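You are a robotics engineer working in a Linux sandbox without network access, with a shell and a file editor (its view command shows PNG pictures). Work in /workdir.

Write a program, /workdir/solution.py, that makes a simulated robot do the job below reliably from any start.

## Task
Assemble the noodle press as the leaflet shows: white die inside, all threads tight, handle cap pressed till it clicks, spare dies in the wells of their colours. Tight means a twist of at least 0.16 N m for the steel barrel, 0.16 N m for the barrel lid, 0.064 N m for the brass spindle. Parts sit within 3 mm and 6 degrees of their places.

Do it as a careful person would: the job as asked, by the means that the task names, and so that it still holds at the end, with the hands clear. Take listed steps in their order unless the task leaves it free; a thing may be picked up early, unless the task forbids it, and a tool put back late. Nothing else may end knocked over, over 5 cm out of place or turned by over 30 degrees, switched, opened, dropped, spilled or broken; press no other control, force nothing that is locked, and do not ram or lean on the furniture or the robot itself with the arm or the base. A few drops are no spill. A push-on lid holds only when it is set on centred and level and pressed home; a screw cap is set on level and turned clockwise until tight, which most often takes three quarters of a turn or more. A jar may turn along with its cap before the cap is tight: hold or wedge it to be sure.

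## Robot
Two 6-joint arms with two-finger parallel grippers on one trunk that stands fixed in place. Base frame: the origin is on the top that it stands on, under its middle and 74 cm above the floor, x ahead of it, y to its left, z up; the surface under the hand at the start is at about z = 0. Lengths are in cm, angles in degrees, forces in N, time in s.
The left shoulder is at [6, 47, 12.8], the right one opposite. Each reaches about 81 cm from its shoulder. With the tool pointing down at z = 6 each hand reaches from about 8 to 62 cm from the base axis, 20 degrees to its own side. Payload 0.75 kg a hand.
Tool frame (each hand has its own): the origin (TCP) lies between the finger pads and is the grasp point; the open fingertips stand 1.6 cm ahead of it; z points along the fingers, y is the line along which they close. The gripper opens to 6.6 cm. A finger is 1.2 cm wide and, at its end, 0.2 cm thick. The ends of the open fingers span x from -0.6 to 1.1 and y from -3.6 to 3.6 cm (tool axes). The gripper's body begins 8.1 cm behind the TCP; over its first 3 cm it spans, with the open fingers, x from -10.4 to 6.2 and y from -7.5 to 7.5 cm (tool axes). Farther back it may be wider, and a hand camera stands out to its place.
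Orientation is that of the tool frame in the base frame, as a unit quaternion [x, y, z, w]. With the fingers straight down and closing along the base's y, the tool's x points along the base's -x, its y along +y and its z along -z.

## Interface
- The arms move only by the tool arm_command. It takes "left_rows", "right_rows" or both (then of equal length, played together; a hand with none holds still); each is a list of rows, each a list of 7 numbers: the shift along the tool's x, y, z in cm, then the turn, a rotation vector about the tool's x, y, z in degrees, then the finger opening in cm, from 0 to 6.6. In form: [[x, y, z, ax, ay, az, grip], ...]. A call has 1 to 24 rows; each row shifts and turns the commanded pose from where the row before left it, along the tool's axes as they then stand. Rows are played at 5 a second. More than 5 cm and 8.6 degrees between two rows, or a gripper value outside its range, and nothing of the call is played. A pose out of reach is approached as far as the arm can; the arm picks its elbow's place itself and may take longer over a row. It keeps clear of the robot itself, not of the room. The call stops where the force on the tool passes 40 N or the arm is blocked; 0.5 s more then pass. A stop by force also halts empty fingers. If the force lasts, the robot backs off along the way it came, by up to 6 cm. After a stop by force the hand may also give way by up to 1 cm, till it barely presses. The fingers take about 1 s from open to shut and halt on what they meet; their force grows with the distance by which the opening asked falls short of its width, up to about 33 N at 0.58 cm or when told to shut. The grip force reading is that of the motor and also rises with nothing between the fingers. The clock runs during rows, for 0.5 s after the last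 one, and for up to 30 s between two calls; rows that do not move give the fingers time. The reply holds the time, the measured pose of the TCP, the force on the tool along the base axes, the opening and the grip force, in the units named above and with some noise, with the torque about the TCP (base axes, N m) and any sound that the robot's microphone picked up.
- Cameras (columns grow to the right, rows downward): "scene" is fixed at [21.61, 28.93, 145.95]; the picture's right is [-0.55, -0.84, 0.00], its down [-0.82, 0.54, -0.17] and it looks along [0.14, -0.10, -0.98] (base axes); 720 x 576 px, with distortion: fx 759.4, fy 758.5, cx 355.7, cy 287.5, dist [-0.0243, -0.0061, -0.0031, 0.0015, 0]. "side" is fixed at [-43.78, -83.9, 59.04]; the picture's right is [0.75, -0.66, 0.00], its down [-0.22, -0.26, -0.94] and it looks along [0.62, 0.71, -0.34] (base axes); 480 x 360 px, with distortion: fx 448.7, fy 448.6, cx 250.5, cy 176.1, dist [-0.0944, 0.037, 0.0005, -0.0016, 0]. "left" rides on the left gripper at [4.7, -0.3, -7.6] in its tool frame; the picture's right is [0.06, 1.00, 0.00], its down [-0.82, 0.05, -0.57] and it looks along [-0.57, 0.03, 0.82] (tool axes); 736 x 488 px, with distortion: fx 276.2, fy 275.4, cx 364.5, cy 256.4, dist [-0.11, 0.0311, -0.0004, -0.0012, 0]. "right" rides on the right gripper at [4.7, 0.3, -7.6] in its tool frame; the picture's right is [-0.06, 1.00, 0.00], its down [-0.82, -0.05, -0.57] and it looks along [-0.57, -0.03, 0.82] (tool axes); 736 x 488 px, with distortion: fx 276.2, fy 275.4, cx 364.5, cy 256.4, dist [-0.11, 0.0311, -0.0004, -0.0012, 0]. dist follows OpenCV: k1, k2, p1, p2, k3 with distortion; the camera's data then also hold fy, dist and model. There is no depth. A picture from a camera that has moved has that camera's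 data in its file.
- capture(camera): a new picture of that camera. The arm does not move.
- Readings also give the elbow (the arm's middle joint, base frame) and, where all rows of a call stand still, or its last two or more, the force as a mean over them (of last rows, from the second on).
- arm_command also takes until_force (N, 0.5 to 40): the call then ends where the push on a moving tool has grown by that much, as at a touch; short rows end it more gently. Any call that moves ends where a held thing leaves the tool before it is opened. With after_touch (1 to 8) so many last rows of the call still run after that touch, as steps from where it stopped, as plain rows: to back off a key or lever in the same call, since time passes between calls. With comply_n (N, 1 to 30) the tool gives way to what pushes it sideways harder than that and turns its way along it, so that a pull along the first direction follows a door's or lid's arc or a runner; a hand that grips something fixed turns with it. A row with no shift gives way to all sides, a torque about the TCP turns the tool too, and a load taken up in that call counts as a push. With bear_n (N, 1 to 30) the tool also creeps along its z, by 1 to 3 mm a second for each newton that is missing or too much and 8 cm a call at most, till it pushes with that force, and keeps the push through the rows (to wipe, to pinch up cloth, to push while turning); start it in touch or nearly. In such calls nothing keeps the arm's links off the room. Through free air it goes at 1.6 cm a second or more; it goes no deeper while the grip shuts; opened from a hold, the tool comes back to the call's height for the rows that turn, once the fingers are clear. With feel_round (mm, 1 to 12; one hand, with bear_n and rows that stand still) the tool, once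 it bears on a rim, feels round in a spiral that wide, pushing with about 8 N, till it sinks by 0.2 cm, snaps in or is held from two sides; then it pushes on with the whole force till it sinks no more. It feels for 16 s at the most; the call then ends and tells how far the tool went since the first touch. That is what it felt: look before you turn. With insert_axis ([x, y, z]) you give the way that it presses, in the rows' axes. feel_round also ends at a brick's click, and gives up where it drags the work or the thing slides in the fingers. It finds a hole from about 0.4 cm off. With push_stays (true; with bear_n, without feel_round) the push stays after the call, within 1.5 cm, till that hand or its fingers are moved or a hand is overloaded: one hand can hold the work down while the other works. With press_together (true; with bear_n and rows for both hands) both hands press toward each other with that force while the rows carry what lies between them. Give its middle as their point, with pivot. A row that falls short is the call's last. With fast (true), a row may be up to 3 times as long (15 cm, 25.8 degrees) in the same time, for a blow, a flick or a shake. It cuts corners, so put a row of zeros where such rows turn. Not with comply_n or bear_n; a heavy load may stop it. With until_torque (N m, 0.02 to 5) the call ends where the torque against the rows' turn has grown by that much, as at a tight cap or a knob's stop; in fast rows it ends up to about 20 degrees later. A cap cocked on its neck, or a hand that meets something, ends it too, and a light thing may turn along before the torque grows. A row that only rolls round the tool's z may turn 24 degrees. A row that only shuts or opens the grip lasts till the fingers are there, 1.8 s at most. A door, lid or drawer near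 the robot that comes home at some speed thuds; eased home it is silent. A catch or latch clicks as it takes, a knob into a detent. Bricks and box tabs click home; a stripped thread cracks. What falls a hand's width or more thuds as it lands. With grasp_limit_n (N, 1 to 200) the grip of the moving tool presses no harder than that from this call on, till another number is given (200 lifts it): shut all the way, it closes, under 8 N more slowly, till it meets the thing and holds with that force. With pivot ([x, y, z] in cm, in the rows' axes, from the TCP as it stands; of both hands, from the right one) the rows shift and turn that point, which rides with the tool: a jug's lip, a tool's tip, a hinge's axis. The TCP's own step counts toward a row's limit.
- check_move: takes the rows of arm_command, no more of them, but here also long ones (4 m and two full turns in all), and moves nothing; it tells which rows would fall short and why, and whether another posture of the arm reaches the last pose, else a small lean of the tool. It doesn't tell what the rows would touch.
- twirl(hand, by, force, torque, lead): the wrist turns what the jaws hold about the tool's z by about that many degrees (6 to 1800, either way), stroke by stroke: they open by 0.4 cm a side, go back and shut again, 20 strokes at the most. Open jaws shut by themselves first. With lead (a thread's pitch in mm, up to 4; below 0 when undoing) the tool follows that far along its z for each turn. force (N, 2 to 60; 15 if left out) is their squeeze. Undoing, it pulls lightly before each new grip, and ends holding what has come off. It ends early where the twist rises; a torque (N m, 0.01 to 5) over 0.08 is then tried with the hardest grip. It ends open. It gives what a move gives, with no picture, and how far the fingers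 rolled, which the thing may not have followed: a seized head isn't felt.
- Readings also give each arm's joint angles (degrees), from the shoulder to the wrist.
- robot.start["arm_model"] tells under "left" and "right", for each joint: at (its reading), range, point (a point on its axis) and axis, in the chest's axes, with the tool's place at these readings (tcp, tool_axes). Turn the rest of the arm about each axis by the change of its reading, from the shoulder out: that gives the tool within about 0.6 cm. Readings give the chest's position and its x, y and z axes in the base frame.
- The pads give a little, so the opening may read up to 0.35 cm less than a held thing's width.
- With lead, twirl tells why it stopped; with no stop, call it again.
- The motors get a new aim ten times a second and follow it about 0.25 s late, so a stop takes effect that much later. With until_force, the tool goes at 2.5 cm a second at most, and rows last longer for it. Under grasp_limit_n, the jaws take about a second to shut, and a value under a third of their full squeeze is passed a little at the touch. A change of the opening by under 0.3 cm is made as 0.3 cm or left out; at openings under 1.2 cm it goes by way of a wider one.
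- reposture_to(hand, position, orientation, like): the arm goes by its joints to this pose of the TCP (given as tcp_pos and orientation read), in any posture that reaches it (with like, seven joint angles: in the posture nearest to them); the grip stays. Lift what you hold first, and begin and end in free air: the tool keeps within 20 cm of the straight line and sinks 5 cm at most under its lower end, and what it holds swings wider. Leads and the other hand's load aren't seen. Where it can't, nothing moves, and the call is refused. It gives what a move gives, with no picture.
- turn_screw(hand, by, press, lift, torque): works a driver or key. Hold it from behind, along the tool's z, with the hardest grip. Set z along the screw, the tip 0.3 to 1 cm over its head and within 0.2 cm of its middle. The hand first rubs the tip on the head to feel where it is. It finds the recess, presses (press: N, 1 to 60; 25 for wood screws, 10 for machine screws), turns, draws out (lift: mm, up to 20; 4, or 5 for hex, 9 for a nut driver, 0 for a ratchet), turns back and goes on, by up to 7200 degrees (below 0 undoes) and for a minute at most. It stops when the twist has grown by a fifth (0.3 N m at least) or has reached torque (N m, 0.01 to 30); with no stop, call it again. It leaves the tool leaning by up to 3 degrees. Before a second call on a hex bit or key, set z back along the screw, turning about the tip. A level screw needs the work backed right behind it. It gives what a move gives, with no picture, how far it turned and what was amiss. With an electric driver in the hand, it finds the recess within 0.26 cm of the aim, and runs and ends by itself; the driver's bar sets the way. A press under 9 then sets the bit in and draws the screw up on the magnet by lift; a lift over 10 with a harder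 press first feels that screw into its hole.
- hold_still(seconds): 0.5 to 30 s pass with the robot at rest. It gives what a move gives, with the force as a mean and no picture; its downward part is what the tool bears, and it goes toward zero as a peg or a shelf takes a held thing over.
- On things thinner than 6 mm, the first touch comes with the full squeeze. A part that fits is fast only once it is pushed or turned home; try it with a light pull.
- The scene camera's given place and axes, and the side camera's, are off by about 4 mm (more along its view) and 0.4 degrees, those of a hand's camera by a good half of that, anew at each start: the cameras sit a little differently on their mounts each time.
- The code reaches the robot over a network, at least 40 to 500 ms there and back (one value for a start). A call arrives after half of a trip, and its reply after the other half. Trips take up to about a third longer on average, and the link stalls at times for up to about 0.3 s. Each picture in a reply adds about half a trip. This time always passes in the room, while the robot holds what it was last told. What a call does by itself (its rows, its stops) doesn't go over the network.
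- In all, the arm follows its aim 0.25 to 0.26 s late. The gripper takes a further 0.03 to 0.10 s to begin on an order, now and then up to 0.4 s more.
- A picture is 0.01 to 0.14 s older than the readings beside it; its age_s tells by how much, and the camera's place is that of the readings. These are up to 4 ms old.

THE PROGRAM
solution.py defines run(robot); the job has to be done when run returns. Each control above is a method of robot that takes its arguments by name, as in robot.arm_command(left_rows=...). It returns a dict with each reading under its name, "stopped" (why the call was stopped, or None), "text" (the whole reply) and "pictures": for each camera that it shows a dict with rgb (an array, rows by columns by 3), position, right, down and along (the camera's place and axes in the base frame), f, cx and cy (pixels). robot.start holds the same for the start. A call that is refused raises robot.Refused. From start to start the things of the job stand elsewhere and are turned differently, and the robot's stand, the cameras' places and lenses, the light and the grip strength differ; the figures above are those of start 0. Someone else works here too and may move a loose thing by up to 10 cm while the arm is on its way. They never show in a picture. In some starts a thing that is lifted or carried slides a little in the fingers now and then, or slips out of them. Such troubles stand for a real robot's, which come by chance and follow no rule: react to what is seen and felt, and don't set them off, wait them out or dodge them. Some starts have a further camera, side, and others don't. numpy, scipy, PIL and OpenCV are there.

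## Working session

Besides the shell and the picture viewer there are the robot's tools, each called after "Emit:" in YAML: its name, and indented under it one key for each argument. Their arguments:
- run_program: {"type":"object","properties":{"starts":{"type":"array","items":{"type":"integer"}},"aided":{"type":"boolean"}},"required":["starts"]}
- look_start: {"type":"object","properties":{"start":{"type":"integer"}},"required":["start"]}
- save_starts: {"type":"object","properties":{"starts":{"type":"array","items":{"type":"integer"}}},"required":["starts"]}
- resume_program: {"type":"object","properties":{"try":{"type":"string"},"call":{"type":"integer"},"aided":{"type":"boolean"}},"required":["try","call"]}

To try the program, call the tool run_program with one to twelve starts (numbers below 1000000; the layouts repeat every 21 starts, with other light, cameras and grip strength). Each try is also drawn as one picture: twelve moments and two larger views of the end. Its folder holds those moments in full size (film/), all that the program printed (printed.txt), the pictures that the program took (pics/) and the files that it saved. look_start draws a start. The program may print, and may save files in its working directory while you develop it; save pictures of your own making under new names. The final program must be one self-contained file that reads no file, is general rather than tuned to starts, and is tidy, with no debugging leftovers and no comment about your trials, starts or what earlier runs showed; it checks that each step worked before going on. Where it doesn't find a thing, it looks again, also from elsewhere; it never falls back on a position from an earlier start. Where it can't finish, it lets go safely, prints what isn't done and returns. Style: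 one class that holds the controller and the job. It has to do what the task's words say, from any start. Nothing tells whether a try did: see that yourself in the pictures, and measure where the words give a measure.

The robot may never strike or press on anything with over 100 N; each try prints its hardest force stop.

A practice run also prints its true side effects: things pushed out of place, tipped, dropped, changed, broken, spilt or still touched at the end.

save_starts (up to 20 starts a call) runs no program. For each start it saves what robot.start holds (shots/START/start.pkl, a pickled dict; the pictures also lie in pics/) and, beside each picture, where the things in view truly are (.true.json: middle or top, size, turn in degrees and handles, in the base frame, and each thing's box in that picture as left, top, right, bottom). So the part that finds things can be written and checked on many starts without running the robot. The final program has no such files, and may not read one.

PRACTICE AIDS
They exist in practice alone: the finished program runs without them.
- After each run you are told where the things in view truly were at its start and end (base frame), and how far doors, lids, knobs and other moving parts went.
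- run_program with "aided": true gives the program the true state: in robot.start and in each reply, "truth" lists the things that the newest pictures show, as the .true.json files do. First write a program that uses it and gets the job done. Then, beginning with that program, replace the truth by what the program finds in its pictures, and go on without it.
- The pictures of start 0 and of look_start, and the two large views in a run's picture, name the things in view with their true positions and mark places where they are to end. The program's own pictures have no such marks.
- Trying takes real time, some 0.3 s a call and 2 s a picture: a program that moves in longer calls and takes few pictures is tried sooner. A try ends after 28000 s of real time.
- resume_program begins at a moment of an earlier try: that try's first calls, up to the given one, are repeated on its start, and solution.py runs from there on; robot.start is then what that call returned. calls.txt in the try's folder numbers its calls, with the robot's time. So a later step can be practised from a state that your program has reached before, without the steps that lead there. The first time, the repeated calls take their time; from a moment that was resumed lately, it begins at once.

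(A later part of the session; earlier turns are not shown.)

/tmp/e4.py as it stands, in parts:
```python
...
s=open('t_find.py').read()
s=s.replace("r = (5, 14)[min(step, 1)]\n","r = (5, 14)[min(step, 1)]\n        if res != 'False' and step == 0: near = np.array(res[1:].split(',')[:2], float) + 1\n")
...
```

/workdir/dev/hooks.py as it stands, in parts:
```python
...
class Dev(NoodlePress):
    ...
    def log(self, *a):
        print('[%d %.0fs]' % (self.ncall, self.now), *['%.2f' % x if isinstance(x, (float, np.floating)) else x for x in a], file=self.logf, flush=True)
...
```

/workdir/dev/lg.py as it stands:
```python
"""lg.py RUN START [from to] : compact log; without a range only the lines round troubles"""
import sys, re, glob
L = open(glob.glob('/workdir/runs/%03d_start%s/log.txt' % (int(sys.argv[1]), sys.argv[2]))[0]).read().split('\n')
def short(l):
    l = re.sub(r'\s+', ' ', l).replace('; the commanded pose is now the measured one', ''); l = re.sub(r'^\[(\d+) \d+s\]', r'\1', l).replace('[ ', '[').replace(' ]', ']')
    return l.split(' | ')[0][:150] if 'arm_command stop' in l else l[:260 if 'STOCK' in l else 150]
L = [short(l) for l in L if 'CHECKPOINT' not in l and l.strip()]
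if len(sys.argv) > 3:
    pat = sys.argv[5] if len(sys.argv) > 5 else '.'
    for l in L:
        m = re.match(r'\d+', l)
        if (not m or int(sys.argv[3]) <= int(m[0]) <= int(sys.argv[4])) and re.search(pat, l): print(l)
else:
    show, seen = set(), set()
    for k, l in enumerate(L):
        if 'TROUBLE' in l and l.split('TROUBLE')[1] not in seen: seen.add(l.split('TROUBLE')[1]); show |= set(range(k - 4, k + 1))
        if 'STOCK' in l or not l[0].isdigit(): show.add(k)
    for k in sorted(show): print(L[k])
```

Emit:
run_program:
  starts: [42000,42001,42002,42003,42004,42005,42006,42007,42008,42009,42010,42011]

```text
start 42000: the program ran to its end; ended at 2131 s after 839 calls; force stops 0; side effects: none; picture: runs/048_start42000/film.png
truly, at the start (base frame, cm): noodle bowl middle [41.9, 27.8, 3.3], turned 162.0 degrees; steel pillar middle [33.2, 44.9, 4.7], turned 77.0 degrees; steel pillar middle [32.5, 50.2, 3.5], turned 60.0 degrees; press bridge middle [40.4, 47.0, 2.0], turned -100.0 degrees; white noodle die middle [14.3, 25.5, 0.8], turned -96.0 degrees; red noodle die middle [29.1, -27.7, 2.0], turned -178.0 degrees; green noodle die middle [25.7, 11.8, 2.0], turned 112.0 degrees; yellow noodle die middle [39.5, -24.6, 2.0], turned -168.0 degrees; orange piston middle [15.6, 32.0, 2.5], turned 9.0 degrees; cross handle middle [53.0, -17.9, 1.4], turned -34.0 degrees; steel barrel middle [27.7, 26.4, 4.1], turned -93.0 degrees; barrel lid middle [22.6, 0.7, 2.4], turned -26.0 degrees; brass spindle middle [53.0, 8.9, 1.4], turned -8.0 degrees; handle cap middle [30.3, -12.1, 2.0], turned 123.0 degrees; pastry board middle [34.5, 8.8, 1.7], turned -90.0 degrees; press foot middle [39.1, 8.8, 2.6], turned -90.0 degrees
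truly, at the end (base frame, cm): noodle bowl middle [41.9, 8.7, 4.7], turned 173.0 degrees; steel pillar middle [42.0, 1.2, 6.2], turned -143.0 degrees; steel pillar middle [42.0, 16.4, 6.2], turned 135.0 degrees; press bridge middle [42.0, 8.8, 9.3], turned -90.0 degrees; white noodle die middle [42.0, 8.7, 10.3], turned -57.0 degrees; red noodle die middle [33.3, 15.5, 3.4], turned 98.0 degrees; green noodle die middle [33.1, 8.8, 3.4], turned 160.0 degrees; yellow noodle die middle [33.3, 2.3, 3.4], turned -146.0 degrees; orange piston middle [42.0, 8.7, 13.0], turned -104.0 degrees; cross handle middle [41.9, 8.8, 19.5], turned -65.0 degrees; steel barrel middle [42.0, 8.8, 12.4], turned 135.0 degrees; barrel lid middle [42.0, 8.8, 15.6], turned -93.0 degrees; brass spindle middle [42.0, 8.8, 17.9], turned 174.0 degrees; handle cap middle [42.0, 8.8, 20.9], turned 89.0 degrees; yellow t-shirt middle [31.6, -41.2, 1.2], its own corners (two of the hem, then the upper outer ends) [[19.1, -34.1, 0.2], [20.4, -33.8, 1.2], [29.2, -42.2, 1.6], [29.7, -43.8, 0.5]], the middle of its top edge [21.8, -48.3, 0.9], 25% lying open; noodle press leaflet middle [61.9, 38.8, 13.3], turned -90.0 degrees
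Trouble: the right arm was stopped in row 6 (right hand): the held thing left the tool; the commanded pose is now the measured one.
Trouble: the left arm was stopped in row 5 (left hand): the held thing left the tool; the commanded pose is now the measured one.
The press is assembled.
real 4252 robot 2131 calls 839

start 42001: the program ran to its end; ended at 2153 s after 899 calls; force stops 0; side effects: none; picture: runs/048_start42001/film.png
truly, at the start (base frame, cm): noodle bowl middle [41.0, 26.7, 3.3], turned -101.0 degrees; steel pillar middle [31.4, 28.0, 4.7], turned 71.0 degrees; steel pillar middle [31.5, 31.3, 4.7], turned -90.0 degrees; press bridge middle [37.1, 46.7, 2.0], turned -136.0 degrees; white noodle die middle [20.5, 45.0, 2.0], turned -170.0 degrees; red noodle die middle [39.5, -6.9, 2.0], turned -176.0 degrees; green noodle die middle [27.8, -25.0, 2.0], turned 28.0 degrees; yellow noodle die middle [39.2, -25.5, 2.0], turned 23.0 degrees; orange piston middle [15.0, 23.9, 1.9], turned 73.0 degrees; cross handle middle [53.2, -14.7, 1.3], turned 65.0 degrees; steel barrel middle [24.8, 29.9, 4.1], turned 61.0 degrees; barrel lid middle [25.1, 12.1, 2.4], turned -84.0 degrees; brass spindle middle [55.1, 7.8, 1.3], turned 20.0 degrees; handle cap middle [44.5, -23.3, 2.0], turned 115.0 degrees; press foot middle [39.1, 8.8, 2.6], turned -90.0 degrees; pastry board middle [34.5, 8.8, 1.7], turned -90.0 degrees
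truly, at the end (base frame, cm): noodle bowl middle [42.2, 8.9, 4.7], turned -73.0 degrees; steel pillar middle [42.1, 1.2, 6.2], turned -112.0 degrees; steel pillar middle [42.1, 16.4, 6.2], turned 127.0 degrees; press bridge middle [42.2, 8.8, 9.3], turned 90.0 degrees; white noodle die middle [42.1, 8.8, 10.3], turned -111.0 degrees; red noodle die middle [33.4, 15.4, 3.4], turned 102.0 degrees; green noodle die middle [33.3, 8.8, 3.4], turned -179.0 degrees; yellow noodle die middle [33.4, 2.3, 3.4], turned 53.0 degrees; orange piston middle [42.1, 8.8, 13.0], turned 137.0 degrees; cross handle middle [42.2, 8.8, 19.5], turned -102.0 degrees; steel barrel middle [42.2, 8.8, 12.4], turned 53.0 degrees; barrel lid middle [42.2, 8.8, 15.6], turned 178.0 degrees; brass spindle middle [42.2, 8.8, 17.9], turned -102.0 degrees; handle cap middle [42.2, 8.8, 20.9], turned -151.0 degrees; yellow t-shirt middle [31.6, -41.1, 1.2], its own corners (two of the hem, then the upper outer ends) [[19.1, -34.1, 0.2], [20.4, -33.7, 1.2], [29.2, -42.2, 1.6], [29.7, -43.8, 0.5]], the middle of its top edge [21.9, -48.3, 0.9], 25% lying open; noodle press leaflet middle [61.9, 38.8, 13.3], turned -90.0 degrees
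Trouble: the left arm was stopped in row 7 (left hand): the held thing left the tool; the commanded pose is now the measured one.
Trouble: the green die does not sit in its place.
The press is assembled.
real 4227 robot 2153 calls 899

start 42002: the program ran to its end; ended at 2264 s after 1005 calls; force stops 1, the hardest at 40 N; side effects: none; picture: runs/048_start42002/film.png
truly, at the start (base frame, cm): noodle bowl middle [43.5, 28.3, 3.3], turned -90.0 degrees; steel pillar middle [32.9, 23.3, 4.7], turned 77.0 degrees; steel pillar middle [35.5, 31.3, 4.7], turned 177.0 degrees; press bridge middle [36.5, 47.4, 1.9], turned 114.0 degrees; white noodle die middle [21.1, 39.7, 2.0], turned -173.0 degrees; red noodle die middle [52.9, -16.2, 1.5], turned -157.0 degrees; green noodle die middle [37.8, -10.3, 2.0], turned 11.0 degrees; yellow noodle die middle [26.3, -10.8, 2.0], turned -4.0 degrees; orange piston middle [16.1, 33.5, 2.6], turned 90.0 degrees; cross handle middle [31.9, -23.5, 1.8], turned -33.0 degrees; steel barrel middle [23.5, 23.8, 4.1], turned -90.0 degrees; barrel lid middle [42.9, -23.6, 2.4], turned 156.0 degrees; brass spindle middle [31.3, -14.8, 2.5], turned 11.0 degrees; handle cap middle [26.9, 13.2, 2.0], turned -65.0 degrees; press foot middle [39.1, 8.8, 2.6], turned -90.0 degrees; pastry board middle [34.5, 8.8, 1.7], turned -90.0 degrees
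truly, at the end (base frame, cm): noodle bowl middle [42.2, 8.7, 4.7], turned -142.0 degrees; steel pillar middle [42.1, 16.3, 6.2], turned 60.0 degrees; steel pillar middle [42.1, 1.1, 6.2], turned -48.0 degrees; press bridge middle [42.1, 8.7, 9.3], turned 90.0 degrees; white noodle die middle [42.1, 8.6, 10.3], turned 73.0 degrees; red noodle die middle [33.4, 15.3, 3.4], turned -131.0 degrees; green noodle die middle [33.3, 8.7, 3.4], turned -153.0 degrees; yellow noodle die middle [33.2, 2.3, 3.4], turned 62.0 degrees; orange piston middle [42.1, 8.6, 13.0], turned -49.0 degrees; cross handle middle [42.1, 8.7, 19.5], turned 103.0 degrees; steel barrel middle [42.1, 8.7, 12.4], turned -34.0 degrees; barrel lid middle [42.1, 8.7, 15.6], turned -162.0 degrees; brass spindle middle [42.1, 8.7, 17.9], turned -138.0 degrees; handle cap middle [42.1, 8.7, 20.9], turned 11.0 degrees; yellow t-shirt middle [31.6, -41.1, 1.2], its own corners (two of the hem, then the upper outer ends) [[19.1, -34.1, 0.2], [20.4, -33.7, 1.2], [29.2, -42.2, 1.6], [29.7, -43.8, 0.5]], the middle of its top edge [21.9, -48.3, 0.9], 25% lying open; noodle press leaflet middle [61.9, 38.8, 13.3], turned -90.0 degrees
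Trouble: the left arm was stopped in row 6 (left hand): the held thing left the tool; the commanded pose is now the measured one.
Trouble: the right arm was stopped in row 7 (right hand): the held thing left the tool; the commanded pose is now the measured one.
Trouble: the left arm was stopped in row 4 (left hand): the force on the tool passed its limit at 40 N (the readings are from after the stop); the commanded pose is now the measured one.
Trouble: the spindle is not where it was.
Trouble: the right arm was stopped in row 6 (right hand): the held thing left the tool; the commanded pose is now the measured one.
Trouble: the right arm was stopped in row 5 (right hand): the held thing left the tool; the commanded pose is now the measured one.
Trouble: the red die does not sit in its place.
Trouble: the green die does not sit in its place.
The press is assembled.
real 4576 robot 2264 calls 1005

start 42003: the program ran to its end; ended at 1809 s after 812 calls; force stops 0; side effects: none; picture: runs/048_start42003/film.png
truly, at the start (base frame, cm): noodle bowl middle [43.5, 28.3, 3.3], turned -90.0 degrees; steel pillar middle [34.5, 22.5, 4.7], turned -13.0 degrees; steel pillar middle [33.7, 35.3, 4.7], turned 35.0 degrees; press bridge middle [42.2, 46.5, 2.0], turned -43.0 degrees; white noodle die middle [24.0, 44.0, 2.0], turned 91.0 degrees; red noodle die middle [30.7, -15.4, 2.0], turned 119.0 degrees; green noodle die middle [28.5, -8.1, 2.0], turned -101.0 degrees; yellow noodle die middle [24.7, 16.4, 2.0], turned 178.0 degrees; orange piston middle [15.1, 33.4, 1.9], turned -128.0 degrees; cross handle middle [46.3, -23.2, 1.8], turned -103.0 degrees; steel barrel middle [15.1, 21.5, 3.6], turned 106.0 degrees; barrel lid middle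 [45.0, -9.8, 2.4], turned -19.0 degrees; brass spindle middle [53.1, 13.4, 1.4], turned 14.0 degrees; handle cap middle [16.0, -7.1, 0.8], turned 61.0 degrees; press foot middle [39.1, 8.8, 2.6], turned -90.0 degrees; pastry board middle [34.5, 8.8, 1.7], turned -90.0 degrees
truly, at the end (base frame, cm): noodle bowl middle [42.2, 8.8, 4.7], turned -89.0 degrees; steel pillar middle [42.2, 16.4, 6.2], turned -29.0 degrees; steel pillar middle [42.0, 1.2, 6.2], turned -124.0 degrees; press bridge middle [42.1, 8.8, 9.3], turned -91.0 degrees; white noodle die middle [42.1, 8.8, 10.3], turned 90.0 degrees; red noodle die middle [33.3, 15.3, 3.4], turned -103.0 degrees; green noodle die middle [33.4, 8.8, 3.4], turned 54.0 degrees; yellow noodle die middle [33.3, 2.1, 3.4], turned 125.0 degrees; orange piston middle [42.1, 8.8, 13.0], turned 95.0 degrees; cross handle middle [42.1, 8.9, 19.5], turned 62.0 degrees; steel barrel middle [42.1, 8.8, 12.4], turned 168.0 degrees; barrel lid middle [42.1, 8.8, 15.6], turned -52.0 degrees; brass spindle middle [42.1, 8.8, 17.9], turned -180.0 degrees; handle cap middle [42.1, 8.8, 20.9], turned -52.0 degrees; yellow t-shirt middle [31.6, -41.1, 1.2], its own corners (two of the hem, then the upper outer ends) [[19.1, -34.1, 0.2], [20.4, -33.7, 1.2], [29.2, -42.2, 1.6], [29.7, -43.8, 0.5]], the middle of its top edge [21.9, -48.3, 0.9], 25% lying open; noodle press leaflet middle [61.9, 38.8, 13.3], turned -90.0 degrees
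Trouble: the green die is not where it was.
The press is assembled.
real 4060 robot 1809 calls 812

start 42004: the program ran to its end; ended at 2217 s after 906 calls; force stops 0; side effects: none; picture: runs/048_start42004/film.png
truly, at the start (base frame, cm): noodle bowl middle [43.5, 28.3, 3.3], turned -90.0 degrees; steel pillar middle [31.5, 24.8, 4.7], turned -90.0 degrees; steel pillar middle [36.2, 46.9, 3.5], turned -54.0 degrees; press bridge middle [40.5, 40.8, 2.1], turned 0.0 degrees; white noodle die middle [16.1, 35.8, 1.5], turned 15.0 degrees; red noodle die middle [37.0, -24.2, 2.0], turned 109.0 degrees; green noodle die middle [36.7, -5.9, 2.0], turned -123.0 degrees; yellow noodle die middle [27.5, -7.2, 2.0], turned -90.0 degrees; orange piston middle [14.8, 23.4, 1.9], turned -14.0 degrees; cross handle middle [29.1, -25.2, 1.8], turned 78.0 degrees; steel barrel middle [27.8, 33.2, 4.1], turned -2.0 degrees; barrel lid middle [18.6, -6.0, 2.4], turned -105.0 degrees; brass spindle middle [45.3, -19.6, 2.5], turned 136.0 degrees; handle cap middle [42.2, -29.5, 0.8], turned 110.0 degrees; press foot middle [39.1, 8.8, 2.6], turned -90.0 degrees; pastry board middle [34.5, 8.8, 1.7], turned -90.0 degrees
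truly, at the end (base frame, cm): noodle bowl middle [42.1, 8.8, 4.7], turned 180.0 degrees; steel pillar middle [42.2, 16.3, 6.2], turned 16.0 degrees; steel pillar middle [42.1, 1.1, 6.2], turned 173.0 degrees; press bridge middle [42.2, 8.6, 9.3], turned -91.0 degrees; white noodle die middle [42.2, 8.6, 10.3], turned -91.0 degrees; red noodle die middle [33.4, 15.3, 3.4], turned 16.0 degrees; green noodle die middle [33.4, 8.7, 3.4], turned -88.0 degrees; yellow noodle die middle [33.3, 2.3, 3.4], turned 161.0 degrees; orange piston middle [42.2, 8.7, 13.0], turned -115.0 degrees; cross handle middle [42.1, 8.6, 19.5], turned 112.0 degrees; steel barrel middle [42.2, 8.6, 12.4], turned 148.0 degrees; barrel lid middle [42.2, 8.6, 15.6], turned 171.0 degrees; brass spindle middle [42.2, 8.6, 17.9], turned 54.0 degrees; handle cap middle [42.2, 8.6, 20.9], turned -108.0 degrees; yellow t-shirt middle [31.6, -41.1, 1.2], its own corners (two of the hem, then the upper outer ends) [[19.1, -34.1, 0.2], [20.4, -33.7, 1.2], [29.2, -42.2, 1.6], [29.7, -43.8, 0.5]], the middle of its top edge [21.9, -48.3, 0.9], 25% lying open; noodle press leaflet middle [61.9, 38.8, 13.3], turned -90.0 degrees
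Trouble: the red die has slid in the fingers.
Trouble: the red die does not sit in its place.
The press is assembled.
real 4390 robot 2217 calls 906

start 42005: the program ran to its end; ended at 2754 s after 1157 calls; force stops 0; side effects: none; picture: runs/048_start42005/film.png
truly, at the start (base frame, cm): noodle bowl middle [43.5, 23.3, 3.3], turned -90.0 degrees; steel pillar middle [35.0, 22.2, 4.7], turned -114.0 degrees; steel pillar middle [35.4, 43.3, 3.5], turned 24.0 degrees; press bridge middle [40.5, 35.8, 2.1], turned 0.0 degrees; white noodle die middle [16.9, 34.2, 1.7], turned 49.0 degrees; red noodle die middle [18.4, -12.2, 2.0], turned 36.0 degrees; green noodle die middle [27.5, -10.8, 2.0], turned 78.0 degrees; yellow noodle die middle [35.0, -10.8, 2.0], turned -175.0 degrees; orange piston middle [25.9, 26.3, 3.1], turned -177.0 degrees; cross handle middle [28.9, -21.3, 1.8], turned 86.0 degrees; steel barrel middle [13.7, 19.6, 2.9], turned -49.0 degrees; barrel lid middle [46.9, -15.5, 2.4], turned -146.0 degrees; brass spindle middle [47.2, -29.9, 2.5], turned 48.0 degrees; handle cap middle [39.8, -35.1, 0.8], turned 55.0 degrees; press foot middle [39.1, 3.8, 2.6], turned -90.0 degrees; pastry board middle [34.5, 3.8, 1.7], turned -90.0 degrees
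truly, at the end (base frame, cm): noodle bowl middle [42.1, 3.9, 4.7], turned 103.0 degrees; steel pillar middle [42.1, 11.4, 6.2], turned 103.0 degrees; steel pillar middle [42.0, -3.8, 6.2], turned -32.0 degrees; press bridge middle [42.1, 3.8, 9.3], turned -90.0 degrees; white noodle die middle [42.1, 3.8, 10.3], turned 137.0 degrees; red noodle die middle [33.4, 10.5, 3.4], turned 51.0 degrees; green noodle die middle [33.2, 3.9, 3.4], turned 173.0 degrees; yellow noodle die middle [33.3, -2.7, 3.4], turned -28.0 degrees; orange piston middle [42.0, 3.9, 13.0], turned -106.0 degrees; cross handle middle [42.0, 3.8, 19.5], turned 110.0 degrees; steel barrel middle [42.1, 3.8, 12.4], turned 15.0 degrees; barrel lid middle [42.1, 3.8, 15.6], turned -102.0 degrees; brass spindle middle [42.1, 3.8, 17.9], turned -131.0 degrees; handle cap middle [42.1, 3.8, 20.9], turned 102.0 degrees; yellow t-shirt middle [31.6, -46.2, 1.2], its own corners (two of the hem, then the upper outer ends) [[19.1, -39.1, 0.2], [20.4, -38.8, 1.2], [29.2, -47.2, 1.6], [29.7, -48.8, 0.5]], the middle of its top edge [21.8, -53.3, 0.9], 25% lying open; noodle press leaflet middle [61.9, 33.8, 13.3], turned -90.0 degrees
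Trouble: the left arm was stopped in row 10 (left hand): the held thing left the tool; the commanded pose is now the measured one.
Trouble: the spindle is not where it was.
Trouble: the fingers did not close on the handle.
Trouble: the green die does not sit in its place.
Trouble: the green die does not sit in its place.
The press is assembled.
real 5439 robot 2754 calls 1157

start 42006: the program ran to its end; ended at 2364 s after 897 calls; force stops 0; side effects: none; picture: runs/048_start42006/film.png
truly, at the start (base frame, cm): noodle bowl middle [43.5, 28.3, 3.3], turned -90.0 degrees; steel pillar middle [36.9, 36.7, 4.7], turned 164.0 degrees; steel pillar middle [34.4, 31.1, 4.7], turned 78.0 degrees; press bridge middle [39.9, 48.3, 1.8], turned 52.0 degrees; white noodle die middle [26.8, 44.5, 2.0], turned 147.0 degrees; red noodle die middle [16.7, -5.7, 1.7], turned -161.0 degrees; green noodle die middle [38.1, -8.7, 2.0], turned -141.0 degrees; yellow noodle die middle [52.3, 0.9, 1.7], turned -18.0 degrees; orange piston middle [15.5, 27.8, 2.5], turned 20.0 degrees; cross handle middle [27.5, -8.8, 1.8], turned -16.0 degrees; steel barrel middle [23.3, 28.7, 4.1], turned -12.0 degrees; barrel lid middle [52.6, -11.9, 2.0], turned 92.0 degrees; brass spindle middle [24.3, -1.6, 2.5], turned -11.0 degrees; handle cap middle [39.6, -22.1, 2.0], turned -38.0 degrees; noodle press leaflet middle [61.9, 38.8, 13.3], turned -90.0 degrees; pastry board middle [34.5, 8.8, 1.7], turned -90.0 degrees
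truly, at the end (base frame, cm): noodle bowl middle [42.3, 8.7, 4.7], turned -37.0 degrees; steel pillar middle [42.1, 1.1, 6.2], turned -76.0 degrees; steel pillar middle [42.2, 16.3, 6.2], turned 129.0 degrees; press bridge middle [42.2, 8.6, 9.3], turned 90.0 degrees; white noodle die middle [42.2, 8.6, 10.3], turned -157.0 degrees; red noodle die middle [33.4, 15.2, 3.4], turned -115.0 degrees; green noodle die middle [33.2, 8.7, 3.4], turned 79.0 degrees; yellow noodle die middle [33.3, 2.0, 3.4], turned 78.0 degrees; orange piston middle [42.2, 8.7, 13.0], turned 140.0 degrees; cross handle middle [42.3, 8.6, 19.5], turned -63.0 degrees; steel barrel middle [42.2, 8.6, 12.4], turned -115.0 degrees; barrel lid middle [42.2, 8.6, 15.6], turned -51.0 degrees; brass spindle middle [42.2, 8.6, 17.9], turned 117.0 degrees; handle cap middle [42.2, 8.6, 20.9], turned -46.0 degrees; yellow t-shirt middle [31.6, -41.1, 1.2], its own corners (two of the hem, then the upper outer ends) [[19.1, -34.1, 0.2], [20.4, -33.7, 1.2], [29.2, -42.2, 1.6], [29.7, -43.8, 0.5]], the middle of its top edge [21.9, -48.3, 0.9], 25% lying open; noodle press leaflet middle [61.9, 38.8, 13.3], turned -90.0 degrees
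Trouble: the red die does not sit in its place.
Trouble: the red die does not sit in its place.
The press is assembled.
real 4622 robot 2364 calls 897

start 42007: the program ran to its end; ended at 2447 s after 1101 calls; force stops 0; side effects: none; picture: runs/048_start42007/film.png
truly, at the start (base frame, cm): noodle bowl middle [43.0, 25.6, 3.3], turned -177.0 degrees; steel pillar middle [45.5, 43.4, 3.5], turned 84.0 degrees; steel pillar middle [29.7, 22.4, 4.7], turned -57.0 degrees; press bridge middle [40.5, 35.8, 2.1], turned 0.0 degrees; white noodle die middle [25.6, 35.2, 2.0], turned -74.0 degrees; red noodle die middle [36.7, -29.4, 2.0], turned -111.0 degrees; green noodle die middle [52.7, -17.8, 1.5], turned -109.0 degrees; yellow noodle die middle [28.3, -32.5, 2.0], turned -104.0 degrees; orange piston middle [16.2, 34.6, 2.6], turned -114.0 degrees; cross handle middle [46.9, -28.4, 1.8], turned -6.0 degrees; steel barrel middle [17.7, 18.0, 4.1], turned 98.0 degrees; barrel lid middle [32.5, -21.8, 2.4], turned 93.0 degrees; brass spindle middle [34.8, -14.3, 2.5], turned 88.0 degrees; handle cap middle [25.8, -25.2, 2.0], turned -87.0 degrees; press foot middle [39.1, 3.8, 2.6], turned -90.0 degrees; pastry board middle [34.5, 3.8, 1.7], turned -90.0 degrees
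truly, at the end (base frame, cm): noodle bowl middle [42.2, 3.8, 4.7], turned -72.0 degrees; steel pillar middle [42.1, 11.4, 6.2], turned -100.0 degrees; steel pillar middle [42.1, -3.8, 6.2], turned 105.0 degrees; press bridge middle [42.1, 3.8, 9.3], turned -90.0 degrees; white noodle die middle [42.1, 3.8, 10.3], turned -33.0 degrees; red noodle die middle [33.3, 10.5, 3.4], turned 162.0 degrees; green noodle die middle [33.2, 3.9, 3.4], turned -80.0 degrees; yellow noodle die middle [33.2, -2.9, 3.4], turned -71.0 degrees; orange piston middle [42.2, 3.9, 13.0], turned 124.0 degrees; cross handle middle [42.1, 3.9, 19.5], turned 107.0 degrees; steel barrel middle [42.1, 3.8, 12.4], turned -165.0 degrees; barrel lid middle [42.1, 3.8, 15.6], turned 43.0 degrees; brass spindle middle [42.1, 3.8, 17.9], turned -131.0 degrees; handle cap middle [42.1, 3.8, 20.9], turned 34.0 degrees; yellow t-shirt middle [31.6, -46.1, 1.2], its own corners (two of the hem, then the upper outer ends) [[19.1, -39.1, 0.2], [20.4, -38.7, 1.2], [29.2, -47.2, 1.6], [29.7, -48.8, 0.5]], the middle of its top edge [21.9, -53.3, 0.9], 25% lying open; noodle press leaflet middle [61.9, 33.8, 13.3], turned -90.0 degrees
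Trouble: the pillar does not sit in its place.
Trouble: the spindle is not where it was.
Trouble: the spindle is not where it was.
The press is assembled.
real 5141 robot 2447 calls 1101

start 42008: the program ran to its end; ended at 2325 s after 909 calls; force stops 0; side effects: none; picture: runs/048_start42008/film.png
truly, at the start (base frame, cm): noodle bowl middle [43.5, 28.3, 3.3], turned -90.0 degrees; steel pillar middle [32.5, 23.0, 4.7], turned -2.0 degrees; steel pillar middle [35.3, 34.7, 4.7], turned 17.0 degrees; press bridge middle [41.1, 44.3, 2.1], turned -178.0 degrees; white noodle die middle [24.7, 44.5, 2.0], turned 13.0 degrees; red noodle die middle [51.0, -21.4, 2.0], turned 164.0 degrees; green noodle die middle [16.7, -6.6, 1.7], turned 73.0 degrees; yellow noodle die middle [26.1, 0.3, 2.0], turned 61.0 degrees; orange piston middle [20.1, 45.5, 3.1], turned 1.0 degrees; cross handle middle [45.8, -29.9, 0.6], turned 175.0 degrees; steel barrel middle [18.1, 30.4, 4.1], turned -90.0 degrees; barrel lid middle [42.0, -8.7, 2.4], turned -145.0 degrees; brass spindle middle [62.7, 5.9, 1.3], turned -9.0 degrees; handle cap middle [50.6, 2.6, 2.0], turned 145.0 degrees; press foot middle [39.1, 8.8, 2.6], turned -90.0 degrees; pastry board middle [34.5, 8.8, 1.7], turned -90.0 degrees
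truly, at the end (base frame, cm): noodle bowl middle [42.0, 8.9, 4.7], turned -86.0 degrees; steel pillar middle [42.1, 1.2, 6.2], turned 169.0 degrees; steel pillar middle [42.0, 16.4, 6.2], turned 102.0 degrees; press bridge middle [42.1, 8.9, 9.3], turned 90.0 degrees; white noodle die middle [42.1, 8.9, 10.3], turned 124.0 degrees; red noodle die middle [33.3, 15.5, 3.4], turned 76.0 degrees; green noodle die middle [33.3, 8.9, 3.4], turned -125.0 degrees; yellow noodle die middle [33.4, 2.2, 3.4], turned -11.0 degrees; orange piston middle [42.2, 8.9, 13.0], turned -138.0 degrees; cross handle middle [42.1, 8.9, 19.5], turned 108.0 degrees; steel barrel middle [42.1, 8.9, 12.4], turned -33.0 degrees; barrel lid middle [42.1, 8.9, 15.6], turned 140.0 degrees; brass spindle middle [42.1, 8.9, 17.9], turned 167.0 degrees; handle cap middle [42.1, 8.9, 20.9], turned -9.0 degrees; yellow t-shirt middle [31.6, -41.1, 1.2], its own corners (two of the hem, then the upper outer ends) [[19.1, -34.1, 0.2], [20.4, -33.7, 1.2], [29.2, -42.2, 1.6], [29.7, -43.8, 0.5]], the middle of its top edge [21.9, -48.3, 0.9], 25% lying open; noodle press leaflet middle [61.9, 38.8, 13.3], turned -90.0 degrees
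Trouble: the left arm was stopped in row 8 (left hand): the held thing left the tool; the commanded pose is now the measured one.
The press is assembled.
real 4458 robot 2325 calls 909

start 42009: the program ran to its end; ended at 1769 s after 756 calls; force stops 0; side effects: none; picture: runs/048_start42009/film.png
truly, at the start (base frame, cm): noodle bowl middle [40.6, 27.3, 3.3], turned 174.0 degrees; steel pillar middle [31.5, 24.8, 4.7], turned -90.0 degrees; steel pillar middle [48.5, 40.6, 4.7], turned -15.0 degrees; press bridge middle [36.7, 44.1, 2.1], turned 52.0 degrees; white noodle die middle [16.8, 36.2, 1.7], turned 122.0 degrees; red noodle die middle [23.0, 10.3, 2.0], turned -58.0 degrees; green noodle die middle [30.6, -15.8, 2.0], turned 24.0 degrees; yellow noodle die middle [49.8, -7.0, 2.0], turned -173.0 degrees; orange piston middle [25.9, 31.3, 3.1], turned -89.0 degrees; cross handle middle [26.3, -23.0, 1.8], turned -167.0 degrees; steel barrel middle [19.5, 23.0, 4.1], turned 172.0 degrees; barrel lid middle [22.5, 2.7, 2.4], turned 83.0 degrees; brass spindle middle [34.5, -5.2, 2.5], turned -7.0 degrees; handle cap middle [36.6, -24.0, 2.0], turned -180.0 degrees; press foot middle [39.1, 8.8, 2.6], turned -90.0 degrees; pastry board middle [34.5, 8.8, 1.7], turned -90.0 degrees
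truly, at the end (base frame, cm): noodle bowl middle [42.1, 8.9, 4.7], turned 95.0 degrees; steel pillar middle [42.0, 16.4, 6.2], turned -56.0 degrees; steel pillar middle [42.0, 1.2, 6.2], turned -1.0 degrees; press bridge middle [42.1, 8.8, 9.3], turned 90.0 degrees; white noodle die middle [42.1, 8.8, 10.3], turned -139.0 degrees; red noodle die middle [33.3, 15.5, 3.4], turned -35.0 degrees; green noodle die middle [33.3, 8.8, 3.4], turned -93.0 degrees; yellow noodle die middle [33.3, 2.3, 3.4], turned 98.0 degrees; orange piston middle [42.1, 8.8, 13.0], turned 151.0 degrees; cross handle middle [42.1, 8.8, 19.5], turned -85.0 degrees; steel barrel middle [42.1, 8.8, 12.4], turned 9.0 degrees; barrel lid middle [42.1, 8.8, 15.6], turned 65.0 degrees; brass spindle middle [42.1, 8.8, 17.9], turned -148.0 degrees; handle cap middle [42.1, 8.8, 20.9], turned -82.0 degrees; yellow t-shirt middle [31.6, -41.1, 1.2], its own corners (two of the hem, then the upper outer ends) [[19.1, -34.1, 0.2], [20.4, -33.7, 1.2], [29.2, -42.2, 1.6], [29.7, -43.8, 0.5]], the middle of its top edge [21.9, -48.3, 0.9], 25% lying open; noodle press leaflet middle [61.9, 38.8, 13.3], turned -90.0 degrees
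The press is assembled.
real 3671 robot 1769 calls 756

start 42010: the program ran to its end; ended at 2168 s after 950 calls; force stops 0; side effects: none; picture: runs/048_start42010/film.png
truly, at the start (base frame, cm): noodle bowl middle [43.5, 28.3, 3.3], turned -90.0 degrees; steel pillar middle [33.8, 22.5, 4.7], turned -72.0 degrees; steel pillar middle [43.7, 49.7, 3.5], turned -154.0 degrees; press bridge middle [40.5, 40.8, 2.1], turned 0.0 degrees; white noodle die middle [16.6, 31.0, 1.6], turned 177.0 degrees; red noodle die middle [22.6, 9.1, 2.0], turned -35.0 degrees; green noodle die middle [36.1, -11.4, 2.0], turned 98.0 degrees; yellow noodle die middle [26.5, -16.6, 2.0], turned 144.0 degrees; orange piston middle [23.9, 25.5, 3.1], turned 35.0 degrees; cross handle middle [25.5, -23.3, 1.8], turned -173.0 degrees; steel barrel middle [23.5, 48.2, 3.6], turned 122.0 degrees; barrel lid middle [49.0, -9.2, 2.4], turned 51.0 degrees; brass spindle middle [46.7, -23.1, 2.5], turned 169.0 degrees; handle cap middle [26.9, 1.7, 2.0], turned -15.0 degrees; press foot middle [39.1, 8.8, 2.6], turned -90.0 degrees; pastry board middle [34.5, 8.8, 1.7], turned -90.0 degrees
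truly, at the end (base frame, cm): noodle bowl middle [42.2, 8.7, 4.7], turned 156.0 degrees; steel pillar middle [42.0, 1.2, 6.2], turned 80.0 degrees; steel pillar middle [42.1, 16.4, 6.2], turned -124.0 degrees; press bridge middle [42.0, 8.7, 9.3], turned 90.0 degrees; white noodle die middle [42.0, 8.8, 10.3], turned 19.0 degrees; red noodle die middle [33.3, 15.4, 3.4], turned -152.0 degrees; green noodle die middle [33.3, 8.8, 3.4], turned -12.0 degrees; yellow noodle die middle [33.3, 2.2, 3.4], turned -44.0 degrees; orange piston middle [42.1, 8.7, 13.0], turned -73.0 degrees; cross handle middle [42.0, 8.7, 19.5], turned 104.0 degrees; steel barrel middle [42.0, 8.7, 12.4], turned -30.0 degrees; barrel lid middle [42.0, 8.7, 15.6], turned -72.0 degrees; brass spindle middle [42.0, 8.7, 17.9], turned -14.0 degrees; handle cap middle [42.0, 8.7, 20.9], turned -171.0 degrees; yellow t-shirt middle [31.6, -41.2, 1.2], its own corners (two of the hem, then the upper outer ends) [[19.1, -34.1, 0.2], [20.4, -33.8, 1.2], [29.2, -42.2, 1.6], [29.7, -43.8, 0.5]], the middle of its top edge [21.8, -48.3, 0.9], 25% lying open; noodle press leaflet middle [61.9, 38.8, 13.3], turned -90.0 degrees
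Trouble: the left arm was stopped in row 17 (left hand): the held thing left the tool; the commanded pose is now the measured one.
Trouble: the left arm was stopped in row 6 (left hand): the held thing left the tool; the commanded pose is now the measured one.
Trouble: the spindle is not where it was.
Trouble: the handle is not where it was.
Trouble: the yellow die does not sit in its place.
The press is assembled.
real 4494 robot 2168 calls 950

start 42011: the program ran to its end; ended at 2040 s after 838 calls; force stops 0; side effects: none; picture: runs/048_start42011/film.png
truly, at the start (base frame, cm): noodle bowl middle [43.5, 28.3, 3.3], turned -90.0 degrees; steel pillar middle [49.4, 37.7, 4.7], turned 163.0 degrees; steel pillar middle [35.5, 25.6, 4.7], turned -175.0 degrees; press bridge middle [38.2, 47.6, 1.7], turned -19.0 degrees; white noodle die middle [18.9, 38.7, 2.0], turned -63.0 degrees; red noodle die middle [52.9, 1.9, 1.5], turned -52.0 degrees; green noodle die middle [28.6, -23.0, 2.0], turned -8.0 degrees; yellow noodle die middle [23.6, -3.9, 2.0], turned -70.0 degrees; orange piston middle [26.6, 30.8, 3.1], turned 171.0 degrees; cross handle middle [36.1, -17.8, 1.8], turned 115.0 degrees; steel barrel middle [16.2, 23.0, 3.8], turned 126.0 degrees; barrel lid middle [52.8, -9.1, 2.0], turned -50.0 degrees; brass spindle middle [51.2, -20.0, 2.5], turned 107.0 degrees; handle cap middle [23.6, -10.0, 2.0], turned 69.0 degrees; press foot middle [39.1, 8.8, 2.6], turned -90.0 degrees; pastry board middle [34.5, 8.8, 1.7], turned -90.0 degrees
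truly, at the end (base frame, cm): noodle bowl middle [42.2, 8.9, 4.7], turned 26.0 degrees; steel pillar middle [42.1, 16.4, 6.2], turned -122.0 degrees; steel pillar middle [42.0, 1.3, 6.2], turned -78.0 degrees; press bridge middle [42.0, 8.9, 9.3], turned 89.0 degrees; white noodle die middle [42.1, 9.0, 10.3], turned -179.0 degrees; red noodle die middle [33.4, 15.5, 3.4], turned -96.0 degrees; green noodle die middle [33.3, 8.9, 3.4], turned -121.0 degrees; yellow noodle die middle [33.3, 2.2, 3.4], turned 32.0 degrees; orange piston middle [42.0, 8.9, 13.0], turned 40.0 degrees; cross handle middle [42.0, 8.9, 19.5], turned 78.0 degrees; steel barrel middle [42.0, 8.9, 12.4], turned -62.0 degrees; barrel lid middle [42.0, 8.9, 15.6], turned -164.0 degrees; brass spindle middle [42.0, 8.9, 17.9], turned 78.0 degrees; handle cap middle [42.0, 8.9, 20.9], turned 86.0 degrees; yellow t-shirt middle [31.6, -41.1, 1.2], its own corners (two of the hem, then the upper outer ends) [[19.1, -34.1, 0.2], [20.4, -33.7, 1.2], [29.2, -42.2, 1.6], [29.7, -43.8, 0.5]], the middle of its top edge [21.9, -48.3, 0.9], 25% lying open; noodle press leaflet middle [61.9, 38.8, 13.3], turned -90.0 degrees
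Trouble: the left arm was stopped in row 6 (left hand): the held thing left the tool; the commanded pose is now the measured one.
The press is assembled.
real 4134 robot 2040 calls 838
```

```bash
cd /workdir
for r in runs/048_*; do echo "== $r"; python3 - $r <<'E'
import sys,re
L=[l for l in open(sys.argv[1]+'/log.txt',errors='ignore') if 'head pan' not in l or 'snap' in l or 'thud' in l or 'crack' in l]
cur=''; out=[]; last=''
for l in L:
    if 'MOUNT' in l: cur=l.split('MOUNT')[1].strip()
    if '] tw ' in l: last=l
    if '] take ' in l: took=l.split('take')[1].split('lean')[0].strip()
    if '] tight' in l: out.append('%s %s/%s'%(cur,l.split()[-1][:-3],re.findall(r'\[([^\]]*)\]',last)[1].split()[-1]))
    if 'TROUBLE' in l: out.append('<%s %s: %s>'%(l.split()[0][1:],took,'slip' if 'left the tool' in l else 'FORCE' if 'passed' in l else l.split('TROUBLE')[1].strip()))
    for w in ('snap','thud','crack'):
        if "'heard'" in l and w in l.split("'heard'")[1]: out.append('%s@%s(%s)'%(w,l.split()[0][1:],cur))
print('; '.join(out))
E
done
```

```text
== runs/048_start42000
barrel 724/0.3; lid 732/0.31; spindle 2178/0.2; <602 handle right: slip>; <655 handle left: slip>; snap@735(cap)
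== runs/048_start42001
barrel 728/0.3; lid 751/0.3; spindle 2178/0.23; <654 handle left: slip>; snap@764(cap); <827 green die right: the green die does not sit in its place>
== runs/048_start42002
barrel 729/0.31; <292 piston left: slip>; <348 lid right: slip>; <395 lid left: FORCE>; lid 725/0.28; <499 spindle right: the spindle is not where it was>; <520 spindle right: slip>; spindle 2170/0.19; <716 handle right: slip>; snap@832(cap); <874 red die right: the red die does not sit in its place>; <938 green die right: the green die does not sit in its place>
== runs/048_start42003
barrel 737/0.28; lid 732/0.28; spindle 2166/0.18; snap@709(cap); <746 green die left: the green die is not where it was>
== runs/048_start42004
barrel 728/0.29; lid 735/0.32; spindle 2169/0.28; snap@725(cap); <755 red die right: the red die has slid in the fingers>; <816 red die right: the red die does not sit in its place>
== runs/048_start42005
<170 bridge left: slip>; barrel 728/0.3; lid 725/0.29; <493 spindle right: the spindle is not where it was>; spindle 2177/0.18; <807 handle right: the fingers did not close on the handle>; snap@932(cap); <997 green die right: the green die does not sit in its place>; <1091 green die right: the green die does not sit in its place>
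== runs/048_start42006
barrel 807/0.3; lid 729/0.3; spindle 2176/0.21; snap@705(cap); <741 red die left: the red die does not sit in its place>; <778 red die left: the red die does not sit in its place>
== runs/048_start42007
thud@145(pillar); <155 pillar left: the pillar does not sit in its place>; barrel 733/0.29; lid 746/0.32; <597 spindle right: the spindle is not where it was>; <629 spindle left: the spindle is not where it was>; spindle 2186/0.19; snap@1009(cap)
== runs/048_start42008
<116 spindle left: slip>; barrel 732/0.31; lid 735/0.33; spindle 2175/0.2; snap@805(cap)
== runs/048_start42009
barrel 728/0.33; lid 734/0.3; spindle 2205/0.29; snap@664(cap)
== runs/048_start42010
<115 pillar left: slip>; <142 pillar left: slip>; barrel 730/0.28; lid 726/0.3; <488 spindle right: the spindle is not where it was>; spindle 2179/0.21; <689 handle right: the handle is not where it was>; snap@816(cap); <912 yellow die right: the yellow die does not sit in its place>
== runs/048_start42011
barrel 725/0.3; lid 731/0.32; <451 spindle left: slip>; spindle 2166/0.2; snap@728(cap)
```

```bash
cd /workdir/dev; python3 lg.py 48 42007 125 160 | cut -c1-170; echo ======; python3 lg.py 48 42002 375 410 | cut -c1-170
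```

```text
125 sink 1.00 [-0.03 -0.02 0.97 -0.03 0.11 0.1] [0.2 0.2 -2.]
126 sink 0.70 [0.02 -0.06 0.65 -0.03 0.11 0.09] [-0.7 0.4 -2.5]
127 sink 0.40 [-0.03 -0.08 0.19 -0.02 0.11 0.06] [-0.1 -0.8 -1.7]
128 sink 0.10 [0.01 -0.05 0.21 0.05 0.02 -0.03] [-0.1 0.3 -1.4]
129 sink -0.20 [0.04 -0.05 0.11 0.11 -0.09 -0.09] [-2.8 4.3 -2.7]
130 sink -0.19 [0.08 -0.07 0.26 0.13 -0.34 -0.19] [-3.2 4.5 -2.2]
131 sink -0.19 [0. -0.09 0.17 -0.07 -0.05 0.05] [-2.8 3.9 -2.6]
131 in 0.17
134 view 41
134 load 0.71 99 [0.01 -0. -0.01 -0.29 0.16 0.17] 7 1.68
134 carrier foot 0.75 347 [0. -0.01 0.04 -0.21 0.52 0.04]
136 over [-0.02 -0.06 1.24 -0.13 0.04 0.17] lean 15.97
137 sink 0.94 [-0.02 -0. 0.92 0.23 0.11 0.11] [-2.2 2.5 -2.4]
138 sink 0.64 [0.08 -0.01 0.95 0.08 -0.1 0.19] [-1.2 1.4 -2.7]
139 sink 0.34 [-0. -0.06 0.22 0.08 -0.1 0.15] [-2.1 2.4 -2.5]
140 sink 0.04 [0.06 -0.05 0.57 0.08 -0.1 0.17] [-4.6 4.5 -1.8]
141 sink 0.04 [0.01 -0.02 -0.02 0.2 -0.05 -0.] [0.2 -0.3 -1.9]
142 sink -0.20 [0.07 -0.05 0.33 0.06 -0.26 -0.01] [-1.1 1.1 -1.5]
143 sink -0.20 [0. -0.07 0.06 0.05 -0.01 -0.02] [-3.9 3.5 -2.2]
143 in 0.06
144 view 42
144 load 0.67 98 [0. -0. -0.05 -0.18 0.07 0.09] 7 1.68
144 seated [-0.02 0.05 0.11 0.15 0.03 -0.05]
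145 arm_command None | heard: thud {'heard': 'thud'}
147 view 43
147 carrier foot 0.73 355 [-0.04 -0. 0.05 0.6 -0.11 0.48]
147 sits pillar 0.12 89 0 [0.13 0.24 -0.03 2.29 -1.47 0.01]
150 view 44
152 view 45
155 view 46
155 carrier foot 0.73 1281 [0.03 -0.02 0.02 0.1 -0.07 -0.15]
155 sits pillar 0.16 285 0 [-0.16 0.21 -0.12 0.87 3.64 0.]
155 askew pillar 0.32 [0.82 -0.13 -0.14 1.23 -19.76 0.1]
155 TROUBLE the pillar does not sit in its place
155 RECOVER
157 view 47
157 carrier foot 0.82 432 [-0.01 -0.05 -0.01 -0.07 -0.23 0.07]
157 sits bowl 0.75 163 0 [0.06 0.01 0.15 -0.05 0.94 0.01]
158 view 48
158 carrier foot 0.79 595 [0.03 -0. 0.06 -0.08 0.01 -0.03]
158 sits pillar 0.21 82 0 [-0.19 0.22 -0.08 2.57 0.59 0.]
160 view 49
======
376 over [0.05 -0.02 0.29 -0.02 -0.18 0.05] lean 0.69
377 sink -0.01 [0.04 -0.13 -0.07 -0.37 -0.07 0.05] [-0.9 -1.7 -2.5]
378 sink -0.31 [0.09 -0.02 -0.08 -0.02 -0.18 0.04] [-0.7 0. 0.8]
379 sink -0.61 [0.09 -0.01 -0.08 0.21 -0.18 -0.08] [-0.2 -1.3 7.1]
384 view 83
384 take lid left lean 0.00 0.78 272 [-0.05 -0.01 -0.06 -0.29 0.24 0.01]
387 grip lid -0.04 [-0.04 0.01 0.1 -0.18 0.02 -0.08]
391 view 84
391 load 0.74 340 [0.01 -0.06 -0.04 -0.06 -0.39 -0.27] 7 5.76
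391 carrier bridge 0.71 213 [-0.04 0.03 0.03 0.14 0.12 0.05]
393 over [-0.02 0.04 0.55 -0.05 -0.04 -0.07] lean 0.41
394 sink 0.25 [-0.02 0.07 0.3 0.11 0. -0.03] [2.7 -2.2 1.1]
395 arm_command stopped in row 4 (left hand): the force on the tool passed its limit at 40 N (the readings are from after the stop)
395 TROUBLE the left arm was stopped in row 4 (left hand): the force on the tool passed its limit at 40 N (the readings are from after the stop)
395 RECOVER
396 arm_command None | stops so far: 1, the hardest at 40 N 
397 arm_command None | stops so far: 1, the hardest at 40 N 
398 arm_command None | stops so far: 1, the hardest at 40 N 
399 view 85
399 load 0.73 343 [0.27 -0.01 -0.04 -0.25 -0.86 -0.04] 7 5.71
400 arm_command None | stops so far: 1, the hardest at 40 N 
401 arm_command None | stops so far: 1, the hardest at 40 N 
402 arm_command None | stops so far: 1, the hardest at 40 N 
403 arm_command None | stops so far: 1, the hardest at 40 N 
403 over [-0. -0.07 3.18 -0.16 -0.1 0.06] lean 1.63
404 arm_command None | stops so far: 1, the hardest at 40 N 
404 sink 2.88 [0.01 -0.03 2.99 -0.16 -0.11 0.07] [-0.9 0.1 -0.7]
405 arm_command None | stops so far: 1, the hardest at 40 N 
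405 sink 2.58 [0.03 0.01 2.59 -0.05 -0.12 0.1] [-1.1 1.3 -2.]
406 arm_command None | stops so far: 1, the hardest at 40 N 
406 sink 2.28 [0.03 -0.05 2.41 -0.04 -0.12 0.11] [-0.6 -0.4 -1.1]
407 arm_command None | stops so far: 1, the hardest at 40 N 
407 sink 1.98 [0.01 0.03 2.03 -0.04 -0.13 0.03] [-0.8 2.5 -1.8]
408 arm_command None | stops so far: 1, the hardest at 40 N 
408 sink 1.68 [0.01 0.03 1.69 0.08 -0.14 0.16] [-1.4 2.5 -1.1]
409 arm_command None | stops so far: 1, the hardest at 40 N 
409 sink 1.38 [0.01 0.03 1.47 0.08 -0.14 0.06] [-0.9 1.1 -1.2]
410 arm_command None | stops so far: 1, the hardest at 40 N 
410 sink 1.08 [0.02 0.01 1.19 0.08 -0.15 0.08] [0.2 -0.2 -0.8]
```

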